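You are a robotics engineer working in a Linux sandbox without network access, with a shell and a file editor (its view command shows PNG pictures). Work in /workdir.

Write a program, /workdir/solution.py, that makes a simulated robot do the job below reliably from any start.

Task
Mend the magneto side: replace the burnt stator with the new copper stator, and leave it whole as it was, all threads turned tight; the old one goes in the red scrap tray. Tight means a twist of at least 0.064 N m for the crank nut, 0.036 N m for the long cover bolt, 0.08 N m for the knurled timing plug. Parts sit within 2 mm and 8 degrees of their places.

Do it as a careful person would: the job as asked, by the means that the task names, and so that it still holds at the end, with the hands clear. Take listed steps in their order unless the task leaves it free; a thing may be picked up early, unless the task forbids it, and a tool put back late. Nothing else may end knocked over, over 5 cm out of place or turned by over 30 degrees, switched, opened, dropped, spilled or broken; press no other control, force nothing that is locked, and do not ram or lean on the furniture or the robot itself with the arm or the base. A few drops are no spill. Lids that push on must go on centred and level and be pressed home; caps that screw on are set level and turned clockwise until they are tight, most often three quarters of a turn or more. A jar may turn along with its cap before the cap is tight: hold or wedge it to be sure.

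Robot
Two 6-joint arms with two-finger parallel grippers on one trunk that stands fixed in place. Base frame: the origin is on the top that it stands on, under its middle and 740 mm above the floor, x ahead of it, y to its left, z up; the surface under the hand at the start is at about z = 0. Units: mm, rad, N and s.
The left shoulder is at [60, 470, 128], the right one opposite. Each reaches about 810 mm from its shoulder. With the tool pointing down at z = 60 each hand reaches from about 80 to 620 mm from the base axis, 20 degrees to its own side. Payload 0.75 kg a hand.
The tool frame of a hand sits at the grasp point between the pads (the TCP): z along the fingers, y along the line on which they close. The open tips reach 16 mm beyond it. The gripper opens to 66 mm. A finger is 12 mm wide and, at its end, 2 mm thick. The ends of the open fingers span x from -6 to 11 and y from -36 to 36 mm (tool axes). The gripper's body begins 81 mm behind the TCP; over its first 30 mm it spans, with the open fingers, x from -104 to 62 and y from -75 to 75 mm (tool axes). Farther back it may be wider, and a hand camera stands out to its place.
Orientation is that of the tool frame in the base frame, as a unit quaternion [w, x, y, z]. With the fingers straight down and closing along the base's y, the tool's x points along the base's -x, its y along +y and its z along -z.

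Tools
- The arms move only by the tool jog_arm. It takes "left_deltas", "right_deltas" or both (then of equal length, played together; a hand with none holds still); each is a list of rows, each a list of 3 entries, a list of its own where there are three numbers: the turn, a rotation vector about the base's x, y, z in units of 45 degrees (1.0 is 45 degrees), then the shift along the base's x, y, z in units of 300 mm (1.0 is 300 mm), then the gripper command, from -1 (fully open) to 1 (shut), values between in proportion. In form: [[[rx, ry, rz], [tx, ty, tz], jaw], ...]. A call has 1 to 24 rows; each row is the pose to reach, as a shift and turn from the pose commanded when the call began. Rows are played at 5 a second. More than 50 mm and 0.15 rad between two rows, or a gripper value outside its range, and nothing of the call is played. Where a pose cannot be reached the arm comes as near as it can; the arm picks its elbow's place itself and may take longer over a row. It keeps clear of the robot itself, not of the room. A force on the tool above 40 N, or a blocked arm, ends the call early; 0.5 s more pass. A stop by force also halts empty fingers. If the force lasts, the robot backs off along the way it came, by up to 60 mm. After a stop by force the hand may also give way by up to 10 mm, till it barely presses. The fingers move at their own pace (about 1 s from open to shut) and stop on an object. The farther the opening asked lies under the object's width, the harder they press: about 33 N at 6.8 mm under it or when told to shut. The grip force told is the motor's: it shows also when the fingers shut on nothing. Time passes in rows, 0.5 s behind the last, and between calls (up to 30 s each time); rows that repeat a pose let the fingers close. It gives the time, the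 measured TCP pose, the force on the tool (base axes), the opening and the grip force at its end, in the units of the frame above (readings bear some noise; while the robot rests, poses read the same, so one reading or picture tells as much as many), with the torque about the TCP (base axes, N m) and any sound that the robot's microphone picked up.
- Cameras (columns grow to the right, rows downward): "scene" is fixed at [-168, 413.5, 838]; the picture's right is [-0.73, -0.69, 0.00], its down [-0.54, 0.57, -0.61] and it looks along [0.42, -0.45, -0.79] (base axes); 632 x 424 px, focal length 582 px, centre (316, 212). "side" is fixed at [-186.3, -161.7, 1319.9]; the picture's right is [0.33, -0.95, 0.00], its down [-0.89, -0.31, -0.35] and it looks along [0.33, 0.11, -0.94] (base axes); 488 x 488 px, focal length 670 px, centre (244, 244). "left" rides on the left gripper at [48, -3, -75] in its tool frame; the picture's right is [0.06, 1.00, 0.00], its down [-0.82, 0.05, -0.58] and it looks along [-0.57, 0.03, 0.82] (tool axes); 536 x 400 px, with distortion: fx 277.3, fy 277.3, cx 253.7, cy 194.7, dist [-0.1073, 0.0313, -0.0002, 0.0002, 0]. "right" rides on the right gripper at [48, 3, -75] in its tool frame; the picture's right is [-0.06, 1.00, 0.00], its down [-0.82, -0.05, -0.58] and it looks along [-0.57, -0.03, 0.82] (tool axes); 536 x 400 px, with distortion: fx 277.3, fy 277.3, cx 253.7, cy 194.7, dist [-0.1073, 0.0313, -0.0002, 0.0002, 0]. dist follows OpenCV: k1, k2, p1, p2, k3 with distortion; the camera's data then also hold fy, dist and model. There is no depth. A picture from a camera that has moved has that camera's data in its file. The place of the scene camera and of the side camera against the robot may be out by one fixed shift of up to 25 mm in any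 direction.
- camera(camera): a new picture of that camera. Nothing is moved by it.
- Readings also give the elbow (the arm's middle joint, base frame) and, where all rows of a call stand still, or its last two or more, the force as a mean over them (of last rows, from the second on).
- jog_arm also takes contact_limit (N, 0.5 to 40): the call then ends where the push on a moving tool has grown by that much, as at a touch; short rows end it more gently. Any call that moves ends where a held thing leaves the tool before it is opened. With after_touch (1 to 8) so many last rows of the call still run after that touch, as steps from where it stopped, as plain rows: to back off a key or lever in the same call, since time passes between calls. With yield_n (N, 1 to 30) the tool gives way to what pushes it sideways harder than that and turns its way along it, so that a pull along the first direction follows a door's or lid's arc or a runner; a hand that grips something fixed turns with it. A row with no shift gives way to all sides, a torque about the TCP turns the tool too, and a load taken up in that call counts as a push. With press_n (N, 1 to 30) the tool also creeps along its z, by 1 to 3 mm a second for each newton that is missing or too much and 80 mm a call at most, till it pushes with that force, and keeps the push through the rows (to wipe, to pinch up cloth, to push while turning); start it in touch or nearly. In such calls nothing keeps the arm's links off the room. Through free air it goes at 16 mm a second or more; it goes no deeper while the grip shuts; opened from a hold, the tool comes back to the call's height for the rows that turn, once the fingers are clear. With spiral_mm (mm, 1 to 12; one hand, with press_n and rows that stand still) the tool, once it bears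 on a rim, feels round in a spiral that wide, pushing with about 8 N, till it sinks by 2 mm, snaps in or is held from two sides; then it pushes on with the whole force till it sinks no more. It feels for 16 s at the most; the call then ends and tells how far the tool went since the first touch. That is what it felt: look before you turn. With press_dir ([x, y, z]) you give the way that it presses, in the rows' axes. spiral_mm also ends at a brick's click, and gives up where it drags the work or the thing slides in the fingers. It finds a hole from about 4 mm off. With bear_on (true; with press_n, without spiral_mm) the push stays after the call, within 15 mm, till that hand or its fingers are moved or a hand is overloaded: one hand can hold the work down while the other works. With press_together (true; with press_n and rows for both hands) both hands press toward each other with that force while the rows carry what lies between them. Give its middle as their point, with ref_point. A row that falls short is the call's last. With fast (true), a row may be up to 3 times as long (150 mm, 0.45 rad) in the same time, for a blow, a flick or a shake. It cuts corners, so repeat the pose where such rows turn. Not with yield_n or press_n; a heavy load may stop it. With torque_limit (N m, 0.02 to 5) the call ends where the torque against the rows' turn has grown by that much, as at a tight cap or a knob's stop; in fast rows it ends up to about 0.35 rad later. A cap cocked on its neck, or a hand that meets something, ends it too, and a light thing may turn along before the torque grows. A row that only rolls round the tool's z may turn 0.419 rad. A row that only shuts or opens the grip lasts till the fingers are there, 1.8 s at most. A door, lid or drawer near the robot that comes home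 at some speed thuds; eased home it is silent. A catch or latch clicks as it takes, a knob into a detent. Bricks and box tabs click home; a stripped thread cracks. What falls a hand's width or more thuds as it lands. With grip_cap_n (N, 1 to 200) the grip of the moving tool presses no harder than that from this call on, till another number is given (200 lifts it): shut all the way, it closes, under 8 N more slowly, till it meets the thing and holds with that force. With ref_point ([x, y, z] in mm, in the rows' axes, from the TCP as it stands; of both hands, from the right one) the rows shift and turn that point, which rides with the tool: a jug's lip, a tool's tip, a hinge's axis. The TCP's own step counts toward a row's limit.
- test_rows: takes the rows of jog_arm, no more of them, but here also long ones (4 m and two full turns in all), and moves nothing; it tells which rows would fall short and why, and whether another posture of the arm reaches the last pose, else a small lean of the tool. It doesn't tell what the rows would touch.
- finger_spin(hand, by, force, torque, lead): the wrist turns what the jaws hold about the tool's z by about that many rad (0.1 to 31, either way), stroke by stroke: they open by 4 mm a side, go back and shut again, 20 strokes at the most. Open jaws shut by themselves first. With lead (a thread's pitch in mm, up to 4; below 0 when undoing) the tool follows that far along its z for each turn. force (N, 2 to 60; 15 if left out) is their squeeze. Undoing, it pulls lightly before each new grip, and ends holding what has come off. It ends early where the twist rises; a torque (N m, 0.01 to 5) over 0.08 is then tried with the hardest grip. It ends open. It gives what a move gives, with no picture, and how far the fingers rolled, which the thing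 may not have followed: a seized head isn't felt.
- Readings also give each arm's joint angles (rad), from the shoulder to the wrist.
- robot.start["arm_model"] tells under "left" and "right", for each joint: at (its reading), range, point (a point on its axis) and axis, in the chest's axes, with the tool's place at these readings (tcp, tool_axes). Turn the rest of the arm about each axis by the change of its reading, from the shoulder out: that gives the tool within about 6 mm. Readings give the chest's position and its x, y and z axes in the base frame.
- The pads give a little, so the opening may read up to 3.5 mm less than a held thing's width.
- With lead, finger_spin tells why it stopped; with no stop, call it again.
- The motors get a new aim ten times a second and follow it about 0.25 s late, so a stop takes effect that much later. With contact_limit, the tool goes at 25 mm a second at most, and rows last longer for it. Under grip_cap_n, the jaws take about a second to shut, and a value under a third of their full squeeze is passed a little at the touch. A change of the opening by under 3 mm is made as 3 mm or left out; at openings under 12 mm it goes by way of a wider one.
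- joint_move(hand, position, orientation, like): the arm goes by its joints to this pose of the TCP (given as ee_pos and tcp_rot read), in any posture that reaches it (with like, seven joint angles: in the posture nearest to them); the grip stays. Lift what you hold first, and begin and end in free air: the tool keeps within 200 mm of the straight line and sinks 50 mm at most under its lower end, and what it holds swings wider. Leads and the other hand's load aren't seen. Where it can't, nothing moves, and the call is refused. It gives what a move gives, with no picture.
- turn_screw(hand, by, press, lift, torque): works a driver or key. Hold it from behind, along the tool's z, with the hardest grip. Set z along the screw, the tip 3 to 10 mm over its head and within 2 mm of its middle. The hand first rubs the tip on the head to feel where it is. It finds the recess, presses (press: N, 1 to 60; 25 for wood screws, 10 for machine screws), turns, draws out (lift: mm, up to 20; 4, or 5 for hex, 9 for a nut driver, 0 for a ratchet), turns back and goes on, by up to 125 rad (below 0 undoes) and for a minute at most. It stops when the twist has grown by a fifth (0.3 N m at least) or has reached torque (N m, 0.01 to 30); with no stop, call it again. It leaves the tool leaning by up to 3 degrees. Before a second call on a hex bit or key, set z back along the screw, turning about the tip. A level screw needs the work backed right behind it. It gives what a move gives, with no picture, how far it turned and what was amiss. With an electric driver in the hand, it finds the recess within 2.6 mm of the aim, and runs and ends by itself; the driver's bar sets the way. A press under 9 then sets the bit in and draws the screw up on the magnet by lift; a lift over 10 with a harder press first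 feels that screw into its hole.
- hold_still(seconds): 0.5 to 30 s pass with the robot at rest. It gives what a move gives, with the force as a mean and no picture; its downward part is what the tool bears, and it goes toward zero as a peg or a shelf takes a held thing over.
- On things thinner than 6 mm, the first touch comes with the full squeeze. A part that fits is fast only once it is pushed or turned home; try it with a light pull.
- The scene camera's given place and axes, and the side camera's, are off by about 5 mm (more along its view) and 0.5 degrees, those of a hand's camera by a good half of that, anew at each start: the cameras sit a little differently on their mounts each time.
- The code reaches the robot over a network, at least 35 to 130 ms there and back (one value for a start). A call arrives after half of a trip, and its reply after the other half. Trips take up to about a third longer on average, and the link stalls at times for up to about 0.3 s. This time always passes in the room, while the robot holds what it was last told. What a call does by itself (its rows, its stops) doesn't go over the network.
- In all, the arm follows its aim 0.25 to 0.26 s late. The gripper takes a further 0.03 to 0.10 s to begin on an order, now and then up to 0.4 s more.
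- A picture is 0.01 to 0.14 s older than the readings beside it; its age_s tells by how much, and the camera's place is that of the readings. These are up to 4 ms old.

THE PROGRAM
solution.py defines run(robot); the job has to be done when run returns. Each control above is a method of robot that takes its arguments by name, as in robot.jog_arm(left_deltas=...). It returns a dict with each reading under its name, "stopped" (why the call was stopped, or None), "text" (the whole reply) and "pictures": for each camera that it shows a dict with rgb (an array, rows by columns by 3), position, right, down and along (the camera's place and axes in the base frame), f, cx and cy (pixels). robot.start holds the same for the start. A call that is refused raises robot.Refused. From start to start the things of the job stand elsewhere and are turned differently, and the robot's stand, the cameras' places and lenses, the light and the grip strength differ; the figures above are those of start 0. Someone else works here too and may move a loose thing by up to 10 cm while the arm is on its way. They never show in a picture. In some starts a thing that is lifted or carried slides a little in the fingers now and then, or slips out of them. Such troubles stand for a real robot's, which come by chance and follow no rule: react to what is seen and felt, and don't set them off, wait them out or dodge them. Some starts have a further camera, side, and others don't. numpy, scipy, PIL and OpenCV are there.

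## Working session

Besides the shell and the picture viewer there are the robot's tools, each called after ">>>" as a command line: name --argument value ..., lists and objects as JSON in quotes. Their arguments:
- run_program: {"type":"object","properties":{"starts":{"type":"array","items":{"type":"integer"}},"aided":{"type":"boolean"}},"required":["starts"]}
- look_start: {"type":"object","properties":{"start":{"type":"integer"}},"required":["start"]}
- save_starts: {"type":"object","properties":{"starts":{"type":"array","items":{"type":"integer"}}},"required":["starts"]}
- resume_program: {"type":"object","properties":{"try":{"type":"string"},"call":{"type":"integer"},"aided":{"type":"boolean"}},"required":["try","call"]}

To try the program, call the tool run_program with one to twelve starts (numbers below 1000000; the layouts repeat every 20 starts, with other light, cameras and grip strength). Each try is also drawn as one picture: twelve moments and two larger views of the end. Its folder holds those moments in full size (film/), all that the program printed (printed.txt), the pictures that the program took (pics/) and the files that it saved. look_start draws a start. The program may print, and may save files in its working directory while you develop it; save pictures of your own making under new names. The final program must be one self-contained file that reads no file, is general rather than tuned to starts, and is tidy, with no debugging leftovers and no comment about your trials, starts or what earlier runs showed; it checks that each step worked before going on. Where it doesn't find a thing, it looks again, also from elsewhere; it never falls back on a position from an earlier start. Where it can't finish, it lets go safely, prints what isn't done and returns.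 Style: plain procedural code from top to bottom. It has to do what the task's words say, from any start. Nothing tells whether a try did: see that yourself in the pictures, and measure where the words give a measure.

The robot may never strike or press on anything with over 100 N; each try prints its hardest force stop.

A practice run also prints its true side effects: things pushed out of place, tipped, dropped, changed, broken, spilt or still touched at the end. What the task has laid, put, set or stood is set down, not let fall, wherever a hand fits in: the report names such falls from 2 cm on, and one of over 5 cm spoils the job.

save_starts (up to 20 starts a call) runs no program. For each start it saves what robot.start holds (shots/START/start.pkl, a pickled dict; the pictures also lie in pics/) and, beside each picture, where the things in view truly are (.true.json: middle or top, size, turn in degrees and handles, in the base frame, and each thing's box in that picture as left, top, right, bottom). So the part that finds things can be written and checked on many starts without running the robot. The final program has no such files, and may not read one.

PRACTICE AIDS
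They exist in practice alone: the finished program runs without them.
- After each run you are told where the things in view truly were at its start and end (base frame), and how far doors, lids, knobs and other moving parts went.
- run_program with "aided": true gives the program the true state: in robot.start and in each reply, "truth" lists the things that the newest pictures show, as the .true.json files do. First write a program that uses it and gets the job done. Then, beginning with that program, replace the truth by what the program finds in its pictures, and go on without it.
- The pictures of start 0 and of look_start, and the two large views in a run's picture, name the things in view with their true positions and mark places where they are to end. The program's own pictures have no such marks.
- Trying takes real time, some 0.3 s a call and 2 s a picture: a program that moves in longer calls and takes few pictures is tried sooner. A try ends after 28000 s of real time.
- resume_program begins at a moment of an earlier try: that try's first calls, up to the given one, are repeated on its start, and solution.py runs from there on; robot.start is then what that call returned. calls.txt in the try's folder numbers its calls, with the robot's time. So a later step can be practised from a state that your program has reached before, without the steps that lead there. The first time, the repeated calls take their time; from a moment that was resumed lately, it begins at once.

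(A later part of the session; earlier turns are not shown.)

>>> run_program --starts '[523,524,525,526,527,528,529,530,531,532,533,534]' --aided true

```text
start 523: the program ran to its end; ended at 1575 s after 947 calls; force stops 1, the hardest at 40 N; side effects: none; picture: runs/076_start523/film.png
truly, at the start (base frame, mm): small sprocket middle [270.0, -172.0, 69.0], turned -90.0 degrees; domed magneto cover middle [244.0, -31.0, 94.0], turned -90.0 degrees; neutral switch middle [200.0, -165.0, 64.0], turned -90.0 degrees; copper stator middle [111.0, -219.0, 8.0], turned -3.0 degrees; sprocket collar middle [270.0, -172.0, 81.0], turned -90.0 degrees; long cover bolt middle [316.0, -78.0, 88.0], turned -90.0 degrees; long cover bolt middle [242.0, 40.0, 88.0], turned -90.0 degrees; long cover bolt middle [177.0, -82.0, 88.0], turned -90.0 degrees; knurled timing plug middle [245.0, -40.0, 130.0], turned -90.0 degrees; mag scrap top [278.0, 171.0, 4.0], turned -60.0 degrees; red scrap tray middle [278.0, 171.0, 11.0], turned -60.0 degrees; leaflet middle [545.0, -41.0, 133.0], turned -84.0 degrees
truly, at the end (base frame, mm): small sprocket middle [270.0, -172.0, 69.0], turned -90.0 degrees; domed magneto cover middle [245.0, -32.0, 94.0], turned -90.0 degrees; neutral switch middle [200.0, -165.0, 64.0], turned -90.0 degrees; copper stator middle [245.0, -40.0, 66.0], turned -90.0 degrees; sprocket collar middle [270.0, -172.0, 81.0], turned -90.0 degrees; long cover bolt middle [316.0, -78.0, 88.0], turned 70.0 degrees; long cover bolt middle [242.0, 40.0, 88.0], turned 104.0 degrees; long cover bolt middle [177.0, -82.0, 88.0], turned 105.0 degrees; knurled timing plug middle [245.0, -40.0, 130.0], turned -90.0 degrees; burnt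 stator middle [279.0, 172.0, 12.0], turned -89.0 degrees; mag scrap top [278.0, 171.0, 4.0], turned -60.0 degrees; red scrap tray middle [278.0, 171.0, 11.0], turned -60.0 degrees
The stator is replaced and the engine is whole again.

start 524: the program ran to its end; ended at 1462 s after 899 calls; force stops 0; side effects: none; picture: runs/076_start524/film.png
truly, at the start (base frame, mm): small sprocket middle [220.0, -72.0, 69.0], turned -90.0 degrees; domed magneto cover middle [194.0, 69.0, 94.0], turned -90.0 degrees; neutral switch middle [150.0, -65.0, 64.0], turned -90.0 degrees; copper stator middle [178.0, -201.0, 8.0], turned 177.0 degrees; sprocket collar middle [220.0, -72.0, 81.0], turned -90.0 degrees; long cover bolt middle [266.0, 23.0, 88.0], turned -90.0 degrees; long cover bolt middle [192.0, 140.0, 88.0], turned -90.0 degrees; long cover bolt middle [127.0, 18.0, 88.0], turned -90.0 degrees; knurled timing plug middle [195.0, 60.0, 130.0], turned -90.0 degrees; mag scrap top [188.0, 295.0, 4.0], turned -95.0 degrees; leaflet middle [489.0, 123.0, 133.0], turned -86.0 degrees; red scrap tray middle [188.0, 295.0, 11.0], turned -95.0 degrees
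truly, at the end (base frame, mm): small sprocket middle [220.0, -72.0, 69.0], turned -90.0 degrees; domed magneto cover middle [194.0, 68.0, 94.0], turned -90.0 degrees; neutral switch middle [150.0, -65.0, 64.0], turned -90.0 degrees; copper stator middle [195.0, 60.0, 66.0], turned -90.0 degrees; sprocket collar middle [220.0, -72.0, 81.0], turned -90.0 degrees; long cover bolt middle [266.0, 23.0, 88.0], turned 75.0 degrees; long cover bolt middle [192.0, 140.0, 88.0], turned 152.0 degrees; long cover bolt middle [127.0, 18.0, 88.0], turned -62.0 degrees; knurled timing plug middle [195.0, 59.0, 130.0], turned -90.0 degrees; burnt stator middle [191.0, 293.0, 12.0], turned -90.0 degrees; mag scrap top [188.0, 295.0, 4.0], turned -95.0 degrees; red scrap tray middle [188.0, 295.0, 11.0], turned -95.0 degrees
The stator is replaced and the engine is whole again.

start 525: the program ran to its end; ended at 1496 s after 893 calls; force stops 0; side effects: none; picture: runs/076_start525/film.png
truly, at the start (base frame, mm): small sprocket middle [270.0, -72.0, 69.0], turned -90.0 degrees; domed magneto cover middle [244.0, 69.0, 94.0], turned -90.0 degrees; neutral switch middle [200.0, -65.0, 64.0], turned -90.0 degrees; copper stator middle [102.0, -146.0, 8.0], turned 169.0 degrees; sprocket collar middle [270.0, -72.0, 81.0], turned -90.0 degrees; long cover bolt middle [316.0, 22.0, 88.0], turned -90.0 degrees; long cover bolt middle [242.0, 140.0, 88.0], turned -90.0 degrees; long cover bolt middle [177.0, 18.0, 88.0], turned -90.0 degrees; knurled timing plug middle [245.0, 60.0, 130.0], turned -90.0 degrees; mag scrap top [214.0, 325.0, 4.0], turned -75.0 degrees; leaflet middle [459.0, 62.0, 133.0], turned -93.0 degrees; red scrap tray middle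 [214.0, 325.0, 11.0], turned -75.0 degrees
truly, at the end (base frame, mm): small sprocket middle [270.0, -72.0, 69.0], turned -90.0 degrees; domed magneto cover middle [245.0, 68.0, 94.0], turned -90.0 degrees; neutral switch middle [200.0, -65.0, 64.0], turned -90.0 degrees; copper stator middle [245.0, 60.0, 66.0], turned -90.0 degrees; sprocket collar middle [270.0, -72.0, 81.0], turned -90.0 degrees; long cover bolt middle [316.0, 22.0, 88.0], turned 58.0 degrees; long cover bolt middle [242.0, 140.0, 88.0], turned 60.0 degrees; long cover bolt middle [177.0, 18.0, 88.0], turned 70.0 degrees; knurled timing plug middle [245.0, 59.0, 130.0], turned -90.0 degrees; burnt stator middle [217.0, 327.0, 12.0], turned -89.0 degrees; mag scrap top [214.0, 325.0, 4.0], turned -75.0 degrees; red scrap tray middle [214.0, 325.0, 11.0], turned -75.0 degrees
The stator is replaced and the engine is whole again.

start 526: the program ran to its end; ended at 1453 s after 878 calls; force stops 0; side effects: none; picture: runs/076_start526/film.png
truly, at the start (base frame, mm): small sprocket middle [270.0, -172.0, 69.0], turned -90.0 degrees; domed magneto cover middle [244.0, -31.0, 94.0], turned -90.0 degrees; neutral switch middle [200.0, -165.0, 64.0], turned -90.0 degrees; copper stator middle [34.0, -192.0, 8.0], turned -62.0 degrees; sprocket collar middle [270.0, -172.0, 81.0], turned -90.0 degrees; long cover bolt middle [316.0, -78.0, 88.0], turned -90.0 degrees; long cover bolt middle [242.0, 40.0, 88.0], turned -90.0 degrees; long cover bolt middle [177.0, -82.0, 88.0], turned -90.0 degrees; knurled timing plug middle [245.0, -40.0, 130.0], turned -90.0 degrees; mag scrap top [177.0, 214.0, 4.0], turned -87.0 degrees; leaflet middle [492.0, -195.0, 133.0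], turned -93.0 degrees; red scrap tray middle [177.0, 214.0, 11.0], turned -87.0 degrees
truly, at the end (base frame, mm): small sprocket middle [270.0, -172.0, 69.0], turned -90.0 degrees; domed magneto cover middle [243.0, -31.0, 94.0], turned -90.0 degrees; neutral switch middle [200.0, -165.0, 64.0], turned -90.0 degrees; copper stator middle [245.0, -40.0, 66.0], turned -90.0 degrees; sprocket collar middle [270.0, -172.0, 81.0], turned -90.0 degrees; long cover bolt middle [316.0, -78.0, 88.0], turned 28.0 degrees; long cover bolt middle [242.0, 40.0, 88.0], turned 91.0 degrees; long cover bolt middle [177.0, -82.0, 88.0], turned -29.0 degrees; knurled timing plug middle [244.0, -40.0, 130.0], turned -90.0 degrees; burnt stator middle [177.0, 212.0, 12.0], turned -90.0 degrees; mag scrap top [177.0, 214.0, 4.0], turned -87.0 degrees; leaflet middle [492.0, -195.0, 133.0], turned -93.0 degrees; red scrap tray middle [177.0, 214.0, 11.0], turned -87.0 degrees
The stator is replaced and the engine is whole again.

start 527: the program ran to its end; ended at 1524 s after 894 calls; force stops 0; side effects: none; picture: runs/076_start527/film.png
truly, at the start (base frame, mm): small sprocket middle [220.0, -172.0, 69.0], turned -90.0 degrees; domed magneto cover middle [194.0, -31.0, 94.0], turned -90.0 degrees; neutral switch middle [150.0, -165.0, 64.0], turned -90.0 degrees; copper stator middle [25.0, -202.0, 8.0], turned -13.0 degrees; sprocket collar middle [220.0, -172.0, 81.0], turned -90.0 degrees; long cover bolt middle [266.0, -77.0, 88.0], turned -90.0 degrees; long cover bolt middle [192.0, 40.0, 88.0], turned -90.0 degrees; long cover bolt middle [127.0, -82.0, 88.0], turned -90.0 degrees; knurled timing plug middle [195.0, -40.0, 130.0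], turned -90.0 degrees; mag scrap top [225.0, 133.0, 4.0], turned -171.0 degrees; red scrap tray middle [225.0, 133.0, 11.0], turned -171.0 degrees; leaflet middle [494.0, -103.0, 133.0], turned -91.0 degrees
truly, at the end (base frame, mm): small sprocket middle [220.0, -172.0, 69.0], turned -90.0 degrees; domed magneto cover middle [194.0, -32.0, 94.0], turned -90.0 degrees; neutral switch middle [150.0, -165.0, 64.0], turned -90.0 degrees; copper stator middle [195.0, -40.0, 66.0], turned -90.0 degrees; sprocket collar middle [220.0, -172.0, 81.0], turned -90.0 degrees; long cover bolt middle [266.0, -77.0, 88.0], turned 76.0 degrees; long cover bolt middle [192.0, 40.0, 88.0], turned 70.0 degrees; long cover bolt middle [127.0, -82.0, 88.0], turned 140.0 degrees; knurled timing plug middle [194.0, -40.0, 130.0], turned -90.0 degrees; burnt stator middle [227.0, 132.0, 12.0], turned -90.0 degrees; mag scrap top [225.0, 133.0, 4.0], turned -171.0 degrees
The stator is replaced and the engine is whole again.

start 528: the program ran to its end; ended at 1522 s after 919 calls; force stops 0; side effects: none; picture: runs/076_start528/film.png
truly, at the start (base frame, mm): small sprocket middle [270.0, -72.0, 69.0], turned -90.0 degrees; domed magneto cover middle [244.0, 69.0, 94.0], turned -90.0 degrees; neutral switch middle [200.0, -65.0, 64.0], turned -90.0 degrees; copper stator middle [159.0, -247.0, 8.0], turned 62.0 degrees; sprocket collar middle [270.0, -72.0, 81.0], turned -90.0 degrees; long cover bolt middle [316.0, 23.0, 88.0], turned -90.0 degrees; long cover bolt middle [242.0, 140.0, 88.0], turned -90.0 degrees; long cover bolt middle [177.0, 18.0, 88.0], turned -90.0 degrees; knurled timing plug middle [245.0, 60.0, 130.0], turned -90.0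 degrees; mag scrap top [311.0, 272.0, 4.0], turned -89.0 degrees; red scrap tray middle [311.0, 272.0, 11.0], turned -89.0 degrees; leaflet middle [498.0, 0.0, 133.0], turned -90.0 degrees
truly, at the end (base frame, mm): small sprocket middle [270.0, -72.0, 69.0], turned -90.0 degrees; domed magneto cover middle [244.0, 68.0, 94.0], turned -90.0 degrees; neutral switch middle [200.0, -65.0, 64.0], turned -90.0 degrees; copper stator middle [245.0, 60.0, 66.0], turned -90.0 degrees; sprocket collar middle [270.0, -72.0, 81.0], turned -90.0 degrees; long cover bolt middle [316.0, 23.0, 88.0], turned 77.0 degrees; long cover bolt middle [242.0, 140.0, 88.0], turned 79.0 degrees; long cover bolt middle [177.0, 18.0, 88.0], turned 89.0 degrees; knurled timing plug middle [245.0, 60.0, 130.0], turned -90.0 degrees; burnt stator middle [311.0, 271.0, 12.0], turned -91.0 degrees; mag scrap top [311.0, 272.0, 4.0], turned -89.0 degrees; red scrap tray middle [311.0, 272.0, 11.0], turned -89.0 degrees
The stator is replaced and the engine is whole again.

start 529: the program ran to its end; ended at 1216 s after 672 calls; force stops 0; side effects: none; picture: runs/076_start529/film.png
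truly, at the start (base frame, mm): small sprocket middle [220.0, -72.0, 69.0], turned -90.0 degrees; domed magneto cover middle [194.0, 69.0, 94.0], turned -90.0 degrees; neutral switch middle [150.0, -65.0, 64.0], turned -90.0 degrees; copper stator middle [34.0, -246.0, 8.0], turned -89.0 degrees; sprocket collar middle [220.0, -72.0, 81.0], turned -90.0 degrees; long cover bolt middle [266.0, 22.0, 88.0], turned -90.0 degrees; long cover bolt middle [192.0, 140.0, 88.0], turned -90.0 degrees; long cover bolt middle [127.0, 18.0, 88.0], turned -90.0 degrees; knurled timing plug middle [195.0, 60.0, 130.0], turned -90.0 degrees; mag scrap top [151.0, 307.0, 4.0], turned -79.0 degrees; leaflet middle [463.0, 25.0, 133.0], turned -83.0 degrees; red scrap tray middle [151.0, 307.0, 11.0], turned -79.0 degrees
truly, at the end (base frame, mm): small flywheel middle [4.0, 201.0, 11.0], turned -39.0 degrees; small sprocket middle [220.0, -72.0, 69.0], turned -90.0 degrees; hollow dowel middle [259.0, 109.0, 60.0], turned -107.0 degrees; hollow dowel middle [125.0, 100.0, 60.0], turned -90.0 degrees; domed magneto cover middle [379.0, 529.0, 34.0], turned -90.0 degrees; oil seal middle [195.0, 60.0, 55.0], turned -90.0 degrees; neutral switch middle [150.0, -65.0, 64.0], turned -90.0 degrees; copper stator middle [195.0, 60.0, 66.0], turned -90.0 degrees; pick-up coil middle [253.0, 60.0, 64.0], turned -90.0 degrees; sprocket collar middle [220.0, -72.0, 81.0], turned -90.0 degrees; crank nut middle [3.0, 168.0, 6.0], turned -21.0 degrees; long cover bolt middle [450.0, 483.0, 37.0], turned 89.0 degrees; long cover bolt middle [377.0, 601.0, 37.0], turned 85.0 degrees; long cover bolt middle [311.0, 479.0, 37.0], turned -89.0 degrees; knurled timing plug middle [380.0, 520.0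, 70.0], turned -90.0 degrees; burnt stator middle [154.0, 310.0, 12.0], turned -87.0 degrees
Trying again, because the flywheel left the fingers.
Stopped because the flywheel could not be moved. Not done: refit the flywheel; refit the washer; refit and tighten the crank nut; refit the cover; tighten the cover bolts; tighten the timing plug

start 530: the program ran to its end; ended at 1534 s after 881 calls; force stops 0; side effects: none; picture: runs/076_start530/film.png
truly, at the start (base frame, mm): small sprocket middle [270.0, -172.0, 69.0], turned -90.0 degrees; domed magneto cover middle [244.0, -31.0, 94.0], turned -90.0 degrees; neutral switch middle [200.0, -165.0, 64.0], turned -90.0 degrees; copper stator middle [198.0, -254.0, 9.0], turned 174.0 degrees; sprocket collar middle [270.0, -172.0, 81.0], turned -90.0 degrees; long cover bolt middle [316.0, -78.0, 88.0], turned -90.0 degrees; long cover bolt middle [242.0, 40.0, 88.0], turned -90.0 degrees; long cover bolt middle [177.0, -82.0, 88.0], turned -90.0 degrees; knurled timing plug middle [245.0, -40.0, 130.0], turned -90.0 degrees; mag scrap top [165.0, 220.0, 4.0], turned -85.0 degrees; leaflet middle [501.0, -140.0, 133.0], turned -102.0 degrees; red scrap tray middle [165.0, 220.0, 11.0], turned -85.0 degrees
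truly, at the end (base frame, mm): small sprocket middle [270.0, -172.0, 69.0], turned -90.0 degrees; domed magneto cover middle [244.0, -32.0, 94.0], turned -90.0 degrees; neutral switch middle [200.0, -165.0, 64.0], turned -90.0 degrees; copper stator middle [245.0, -40.0, 66.0], turned -90.0 degrees; sprocket collar middle [270.0, -172.0, 81.0], turned -90.0 degrees; long cover bolt middle [316.0, -78.0, 88.0], turned 79.0 degrees; long cover bolt middle [242.0, 40.0, 88.0], turned 67.0 degrees; long cover bolt middle [177.0, -82.0, 88.0], turned 5.0 degrees; knurled timing plug middle [245.0, -41.0, 130.0], turned -90.0 degrees; burnt stator middle [161.0, 217.0, 12.0], turned -90.0 degrees; mag scrap top [165.0, 220.0, 4.0], turned -85.0 degrees; red scrap tray middle [165.0, 220.0, 11.0], turned -85.0 degrees
The stator is replaced and the engine is whole again.

start 531: the program ran to its end; ended at 1804 s after 1114 calls; force stops 0; side effects: none; picture: runs/076_start531/film.png
truly, at the start (base frame, mm): small sprocket middle [220.0, -122.0, 69.0], turned -90.0 degrees; domed magneto cover middle [194.0, 19.0, 94.0], turned -90.0 degrees; neutral switch middle [150.0, -115.0, 64.0], turned -90.0 degrees; copper stator middle [113.0, -267.0, 8.0], turned -42.0 degrees; sprocket collar middle [220.0, -122.0, 81.0], turned -90.0 degrees; long cover bolt middle [266.0, -27.0, 88.0], turned -90.0 degrees; long cover bolt middle [192.0, 90.0, 88.0], turned -90.0 degrees; long cover bolt middle [127.0, -32.0, 88.0], turned -90.0 degrees; knurled timing plug middle [195.0, 10.0, 130.0], turned -90.0 degrees; mag scrap top [115.0, 236.0, 4.0], turned -104.0 degrees; leaflet middle [449.0, 65.0, 133.0], turned -86.0 degrees; red scrap tray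 middle [115.0, 236.0, 11.0], turned -104.0 degrees
truly, at the end (base frame, mm): small sprocket middle [220.0, -122.0, 69.0], turned -90.0 degrees; domed magneto cover middle [195.0, 19.0, 94.0], turned -90.0 degrees; neutral switch middle [150.0, -115.0, 64.0], turned -90.0 degrees; copper stator middle [195.0, 10.0, 66.0], turned -90.0 degrees; sprocket collar middle [220.0, -122.0, 81.0], turned -90.0 degrees; long cover bolt middle [266.0, -27.0, 88.0], turned 96.0 degrees; long cover bolt middle [192.0, 90.0, 88.0], turned 81.0 degrees; long cover bolt middle [127.0, -32.0, 88.0], turned -96.0 degrees; knurled timing plug middle [195.0, 10.0, 130.0], turned -90.0 degrees; burnt stator middle [118.0, 235.0, 12.0], turned -89.0 degrees; mag scrap top [115.0, 236.0, 4.0], turned -104.0 degrees; red scrap tray middle [115.0, 236.0, 11.0], turned -104.0 degrees
The stator is replaced and the engine is whole again.

start 532: the program ran to its end; ended at 1425 s after 854 calls; force stops 0; side effects: none; picture: runs/076_start532/film.png
truly, at the start (base frame, mm): small sprocket middle [270.0, -172.0, 69.0], turned -90.0 degrees; domed magneto cover middle [244.0, -31.0, 94.0], turned -90.0 degrees; neutral switch middle [200.0, -165.0, 64.0], turned -90.0 degrees; copper stator middle [77.0, -273.0, 8.0], turned -135.0 degrees; sprocket collar middle [270.0, -172.0, 81.0], turned -90.0 degrees; long cover bolt middle [316.0, -77.0, 88.0], turned -90.0 degrees; long cover bolt middle [242.0, 40.0, 88.0], turned -90.0 degrees; long cover bolt middle [177.0, -82.0, 88.0], turned -90.0 degrees; knurled timing plug middle [245.0, -40.0, 130.0], turned -90.0 degrees; mag scrap top [218.0, 167.0, 4.0], turned -70.0 degrees; red scrap tray middle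 [218.0, 167.0, 11.0], turned -70.0 degrees; leaflet middle [543.0, -57.0, 133.0], turned -94.0 degrees
truly, at the end (base frame, mm): small sprocket middle [270.0, -172.0, 69.0], turned -90.0 degrees; domed magneto cover middle [244.0, -31.0, 94.0], turned -90.0 degrees; neutral switch middle [200.0, -165.0, 64.0], turned -90.0 degrees; copper stator middle [245.0, -40.0, 66.0], turned -90.0 degrees; sprocket collar middle [270.0, -172.0, 81.0], turned -90.0 degrees; long cover bolt middle [316.0, -77.0, 88.0], turned 94.0 degrees; long cover bolt middle [242.0, 40.0, 88.0], turned 82.0 degrees; long cover bolt middle [177.0, -82.0, 88.0], turned 101.0 degrees; knurled timing plug middle [245.0, -39.0, 130.0], turned -90.0 degrees; burnt stator middle [213.0, 167.0, 12.0], turned -90.0 degrees; mag scrap top [218.0, 167.0, 4.0], turned -70.0 degrees; red scrap tray middle [218.0, 167.0, 11.0], turned -70.0 degrees
The stator is replaced and the engine is whole again.

start 533: the program ran to its end; ended at 1759 s after 1057 calls; force stops 0; side effects: none; picture: runs/076_start533/film.png
truly, at the start (base frame, mm): small sprocket middle [220.0, -122.0, 69.0], turned -90.0 degrees; domed magneto cover middle [194.0, 19.0, 94.0], turned -90.0 degrees; neutral switch middle [150.0, -115.0, 64.0], turned -90.0 degrees; copper stator middle [138.0, -290.0, 8.0], turned -44.0 degrees; sprocket collar middle [220.0, -122.0, 81.0], turned -90.0 degrees; long cover bolt middle [266.0, -28.0, 88.0], turned -90.0 degrees; long cover bolt middle [192.0, 90.0, 88.0], turned -90.0 degrees; long cover bolt middle [127.0, -32.0, 88.0], turned -90.0 degrees; knurled timing plug middle [195.0, 10.0, 130.0], turned -90.0 degrees; mag scrap top [283.0,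 243.0, 4.0], turned -87.0 degrees; leaflet middle [444.0, -108.0, 133.0], turned -77.0 degrees; red scrap tray middle [283.0, 243.0, 11.0], turned -87.0 degrees
truly, at the end (base frame, mm): small sprocket middle [220.0, -122.0, 69.0], turned -90.0 degrees; domed magneto cover middle [195.0, 18.0, 94.0], turned -90.0 degrees; neutral switch middle [150.0, -115.0, 64.0], turned -90.0 degrees; copper stator middle [195.0, 10.0, 66.0], turned -90.0 degrees; sprocket collar middle [220.0, -122.0, 81.0], turned -90.0 degrees; long cover bolt middle [266.0, -28.0, 88.0], turned 47.0 degrees; long cover bolt middle [192.0, 90.0, 88.0], turned 86.0 degrees; long cover bolt middle [127.0, -32.0, 88.0], turned 57.0 degrees; knurled timing plug middle [195.0, 9.0, 130.0], turned -90.0 degrees; burnt stator middle [282.0, 234.0, 12.0], turned -93.0 degrees; mag scrap top [283.0, 243.0, 4.0], turned -87.0 degrees; red scrap tray middle [283.0, 243.0, 11.0], turned -87.0 degrees
The stator is replaced and the engine is whole again.

start 534: the program ran to its end; ended at 1510 s after 909 calls; force stops 0; side effects: none; picture: runs/076_start534/film.png
truly, at the start (base frame, mm): small sprocket middle [270.0, -72.0, 69.0], turned -90.0 degrees; domed magneto cover middle [244.0, 69.0, 94.0], turned -90.0 degrees; neutral switch middle [200.0, -65.0, 64.0], turned -90.0 degrees; copper stator middle [122.0, -194.0, 8.0], turned -21.0 degrees; sprocket collar middle [270.0, -72.0, 81.0], turned -90.0 degrees; long cover bolt middle [316.0, 22.0, 88.0], turned -90.0 degrees; long cover bolt middle [242.0, 140.0, 88.0], turned -90.0 degrees; long cover bolt middle [177.0, 18.0, 88.0], turned -90.0 degrees; knurled timing plug middle [245.0, 60.0, 130.0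], turned -90.0 degrees; mag scrap top [189.0, 297.0, 4.0], turned -72.0 degrees; leaflet middle [494.0, 50.0, 133.0], turned -94.0 degrees; red scrap tray middle [189.0, 297.0, 11.0], turned -72.0 degrees
truly, at the end (base frame, mm): small sprocket middle [270.0, -72.0, 69.0], turned -90.0 degrees; domed magneto cover middle [244.0, 68.0, 94.0], turned -90.0 degrees; neutral switch middle [200.0, -65.0, 64.0], turned -90.0 degrees; copper stator middle [245.0, 60.0, 66.0], turned -90.0 degrees; sprocket collar middle [270.0, -72.0, 81.0], turned -90.0 degrees; long cover bolt middle [316.0, 22.0, 88.0], turned 130.0 degrees; long cover bolt middle [242.0, 140.0, 88.0], turned 75.0 degrees; long cover bolt middle [177.0, 18.0, 88.0], turned 83.0 degrees; knurled timing plug middle [245.0, 59.0, 130.0], turned -90.0 degrees; burnt stator middle [192.0, 293.0, 12.0], turned -89.0 degrees; mag scrap top [189.0, 297.0, 4.0], turned -72.0 degrees; red scrap tray middle [189.0, 297.0, 11.0], turned -72.0 degrees
The stator is replaced and the engine is whole again.
```

```bash
cd /workdir; grep "spots" runs/076_start529/log.txt; sed -n '/== refit the flywheel/,$p' runs/076_start529/log.txt | cut -c1-170 | head -50; grep "LOST\|STOP\|MISS\|STUCK\|REFUSED\|out of reach\|thud" runs/076*/log.txt | sed 's/runs.076_start//; s/.log.txt//; s/the commanded pose is now the measured one//' | cut -c1-150 | head -20
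```

```text
[50 66] spots left -12.22 crank nut [-190.  120.] washer [155. 280.] flywheel [270. 300.] cover [185. 460.]
[533 917] == refit the flywheel
[538 927]  guess flywheel [270.74 299.76   1.28] 7.2 t 0 0.91 0.91 157 True
[538 927] found flywheel [270.74 299.76   1.28] 7.2 t 0 T[271, 300, 19] y7 t0
[538 927]  grip [-0. -0. -1.] 97 0.0
[541 931]  again [0.35 0.24 0.14] 7.2 t 0 0.92 0.91
[544 934]  again [0.14 0.35 0.22] 7.4 t 0 0.82 0.71
[549 940] shut flywheel 27.2 [274.21 300.81  46.87] T[271, 300, 19] y7 t0
[550 940]  hold flywheel [-0.05 -0.07  0.02] [0.   0.01 0.16] 0.78 0.56 T[271, 300, 19] y7 t0
[554 950] STOP stopped in row 9 (left hand): the held thing left the tool; the commanded pose is now the measured one
[555 950] LOST the flywheel left the fingers [  4.36  -1.95 164.65] T[-175, 213, 7] y170 t166
[561 959]  guess flywheel [ 11.64  -2.55 101.56] -93.8 t 59 0.62 0.62 97 True
[561 959]  guess flywheel [-16.36   7.86  56.51] 157.4 t 11 0.57 0.57 97 False
[561 959] found flywheel [ 11.64  -2.55 101.56] -93.8 t 59 
[561 959]  grip [ 0.49 -0.7  -0.51] -123 0.0
[565 972]  again [-1.64 -1.97  0.28] -94.7 t 62 0.4 0.38
[571 982]  guess flywheel [-17.97  11.91  70.16] -99.2 t 16 0.6 0.6 101 True
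[571 982]  guess flywheel [16.66 10.41 67.84] -60.8 t 12 0.58 0.58 97 False
[571 982] found flywheel [-17.97  11.91  70.16] -99.2 t 16 
[571 982]  grip [-0.19  0.19 -0.96] 52 0.0
[574 991]  again [ 2.13  0.74 -3.86] -98.9 t 14 0.44 0.43
[579 996]  guess flywheel [-201.76  -70.34   -1.71] -89.6 t 0 0.17 0.17 28 False
[579 996]  guess flywheel [-14.71  22.56  71.24] 60.6 t 8 0.59 0.59 100 False
[579 996]  guess flywheel [-21.5    5.31 100.62] 109.8 t 46 0.58 0.58 93 False
[581 1005]  guess flywheel [-23.78  13.1   93.27] 60.4 t 35 0.64 0.64 104 True
[581 1005]  guess flywheel [21.67  3.38 72.54] -95.8 t 39 0.61 0.61 105 True
[581 1005] found flywheel [-23.78  13.1   93.27] 60.4 t 35 T[-191, 141, 11] y51 t82
[581 1005]  grip [-0.16  0.39 -0.9 ] 160 2.3
[583 1012]  again [-0.37  1.66  0.1 ] 58.7 t 38 0.41 0.41
[589 1021]  guess flywheel [-197.34  -70.41    0.47] -90.0 t 0 0.25 0.25 40 False
[589 1021]  guess flywheel [ -8.41   8.73 110.04] 85.0 t 51 0.59 0.59 94 False
[589 1021]  guess flywheel [-20.41  19.8   79.04] -98.5 t 18 0.57 0.57 91 False
[591 1029]  guess flywheel [-27.71  -8.37  86.97] 136.5 t 20 0.59 0.59 98 False
[591 1029]  guess flywheel [-16.09 -12.84 103.19] 54.0 t 30 0.59 0.59 102 False
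[594 1041]  guess flywheel [-213.53  -61.11   -1.56] 119.1 t 0 0.21 0.21 34 False
[594 1041]  guess flywheel [-15.68   2.25  67.58] 78.0 t 24 0.61 0.61 107 True
[594 1041]  guess flywheel [-1.47 -6.68 66.55] -110.8 t 11 0.58 0.58 99 False
[594 1041] found flywheel [-15.68   2.25  67.58] 78.0 t 24 T[-191, 141, 11] y51 t82
[594 1041]  grip [-0.41 -0.04 -0.91] 105 0.1
[598 1054]  again [-1.52 -0.06  0.09] 78.4 t 29 0.48 0.46
[604 1064]  guess flywheel [-203.77  -69.38   -1.51] -91.3 t 0 0.2 0.2 32 False
[604 1064]  guess flywheel [-8.14  9.48 88.3 ] -100.3 t 16 0.59 0.59 100 False
[604 1064]  guess flywheel [-21.45  14.42  82.67] 58.9 t 21 0.58 0.58 94 False
[606 1072]  guess flywheel [-11.61  17.7   93.82] 33.2 t 47 0.65 0.65 106 True
[606 1072]  guess flywheel [ 9.43 -2.34 60.32] 27.9 t 5 0.62 0.62 105 True
[606 1072] found flywheel [-11.61  17.7   93.82] 33.2 t 47 T[-191, 141, 11] y51 t82
[606 1072]  grip [ 0.36  0.5  -0.79] 3 0.7
[609 1082]  again [-0.15 -0.6   0.69] 30.9 t 48 0.54 0.52
[614 1087]  guess flywheel [-204.15  -73.78   -2.38] -4.2 t 0 0.18 0.18 29 False
[614 1087]  guess flywheel [ -5.41   9.78 111.67] 66.5 t 54 0.63 0.63 102 True
[614 1087]  guess flywheel [-3.3   8.88 79.67] 26.8 t 34 0.59 0.59 94 False
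523:[598 962] STOP stopped in row 1 (right hand): the force on the tool passed its limit at 40 N (the readings are from after the
525:[733 1222] STOP stopped in row 2 (left hand): the held thing left the tool; 
529:[554 950] STOP stopped in row 9 (left hand): the held thing left the tool; 
529:[555 950] LOST the flywheel left the fingers [  4.36  -1.95 164.65] T[-175, 213, 7] y170 t166
529:[666 1205] STUCK the flywheel could not be moved Traceback (most recent call last):
530:[674 1143] heard: thud
```

```bash
cd /workdir; ls; wc -l src/*; cat final.sh; cat build.sh
```

```text
__pycache__
build.sh
dev
final.sh
pics
runs
shots
solution.py
src
start0
   91 src/10_head.py
  306 src/20_arm.py
  369 src/30_vision.py
  152 src/40_calib.py
  162 src/45_bench.py
  506 src/50_parts.py
  110 src/55_threads.py
  261 src/60_job.py
   48 src/90_dev.py
 2005 total
#!/bin/bash
# the program without the development notes
cd /workdir; cat src/[1-6]*.py | grep -v "^ *note(\|: note(" > solution.py; python -m py_compile solution.py
grep -n "note(\|true(\|DEV" solution.py; awk 'length>120{print FILENAME": "FNR": "length}' solution.py; wc -l solution.py
#!/bin/bash
# usage: build.sh [jobfile] [resume-run resume-call]
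cd /workdir; job=${1:-src/60_job.py}
{ cat src/[1-5]*.py $job src/90_dev.py; if [ -n "$2" ]; then echo "RESUME = ('$2', $3)"; else echo "RESUME = None"; fi; } > solution.py
python -m py_compile solution.py
```

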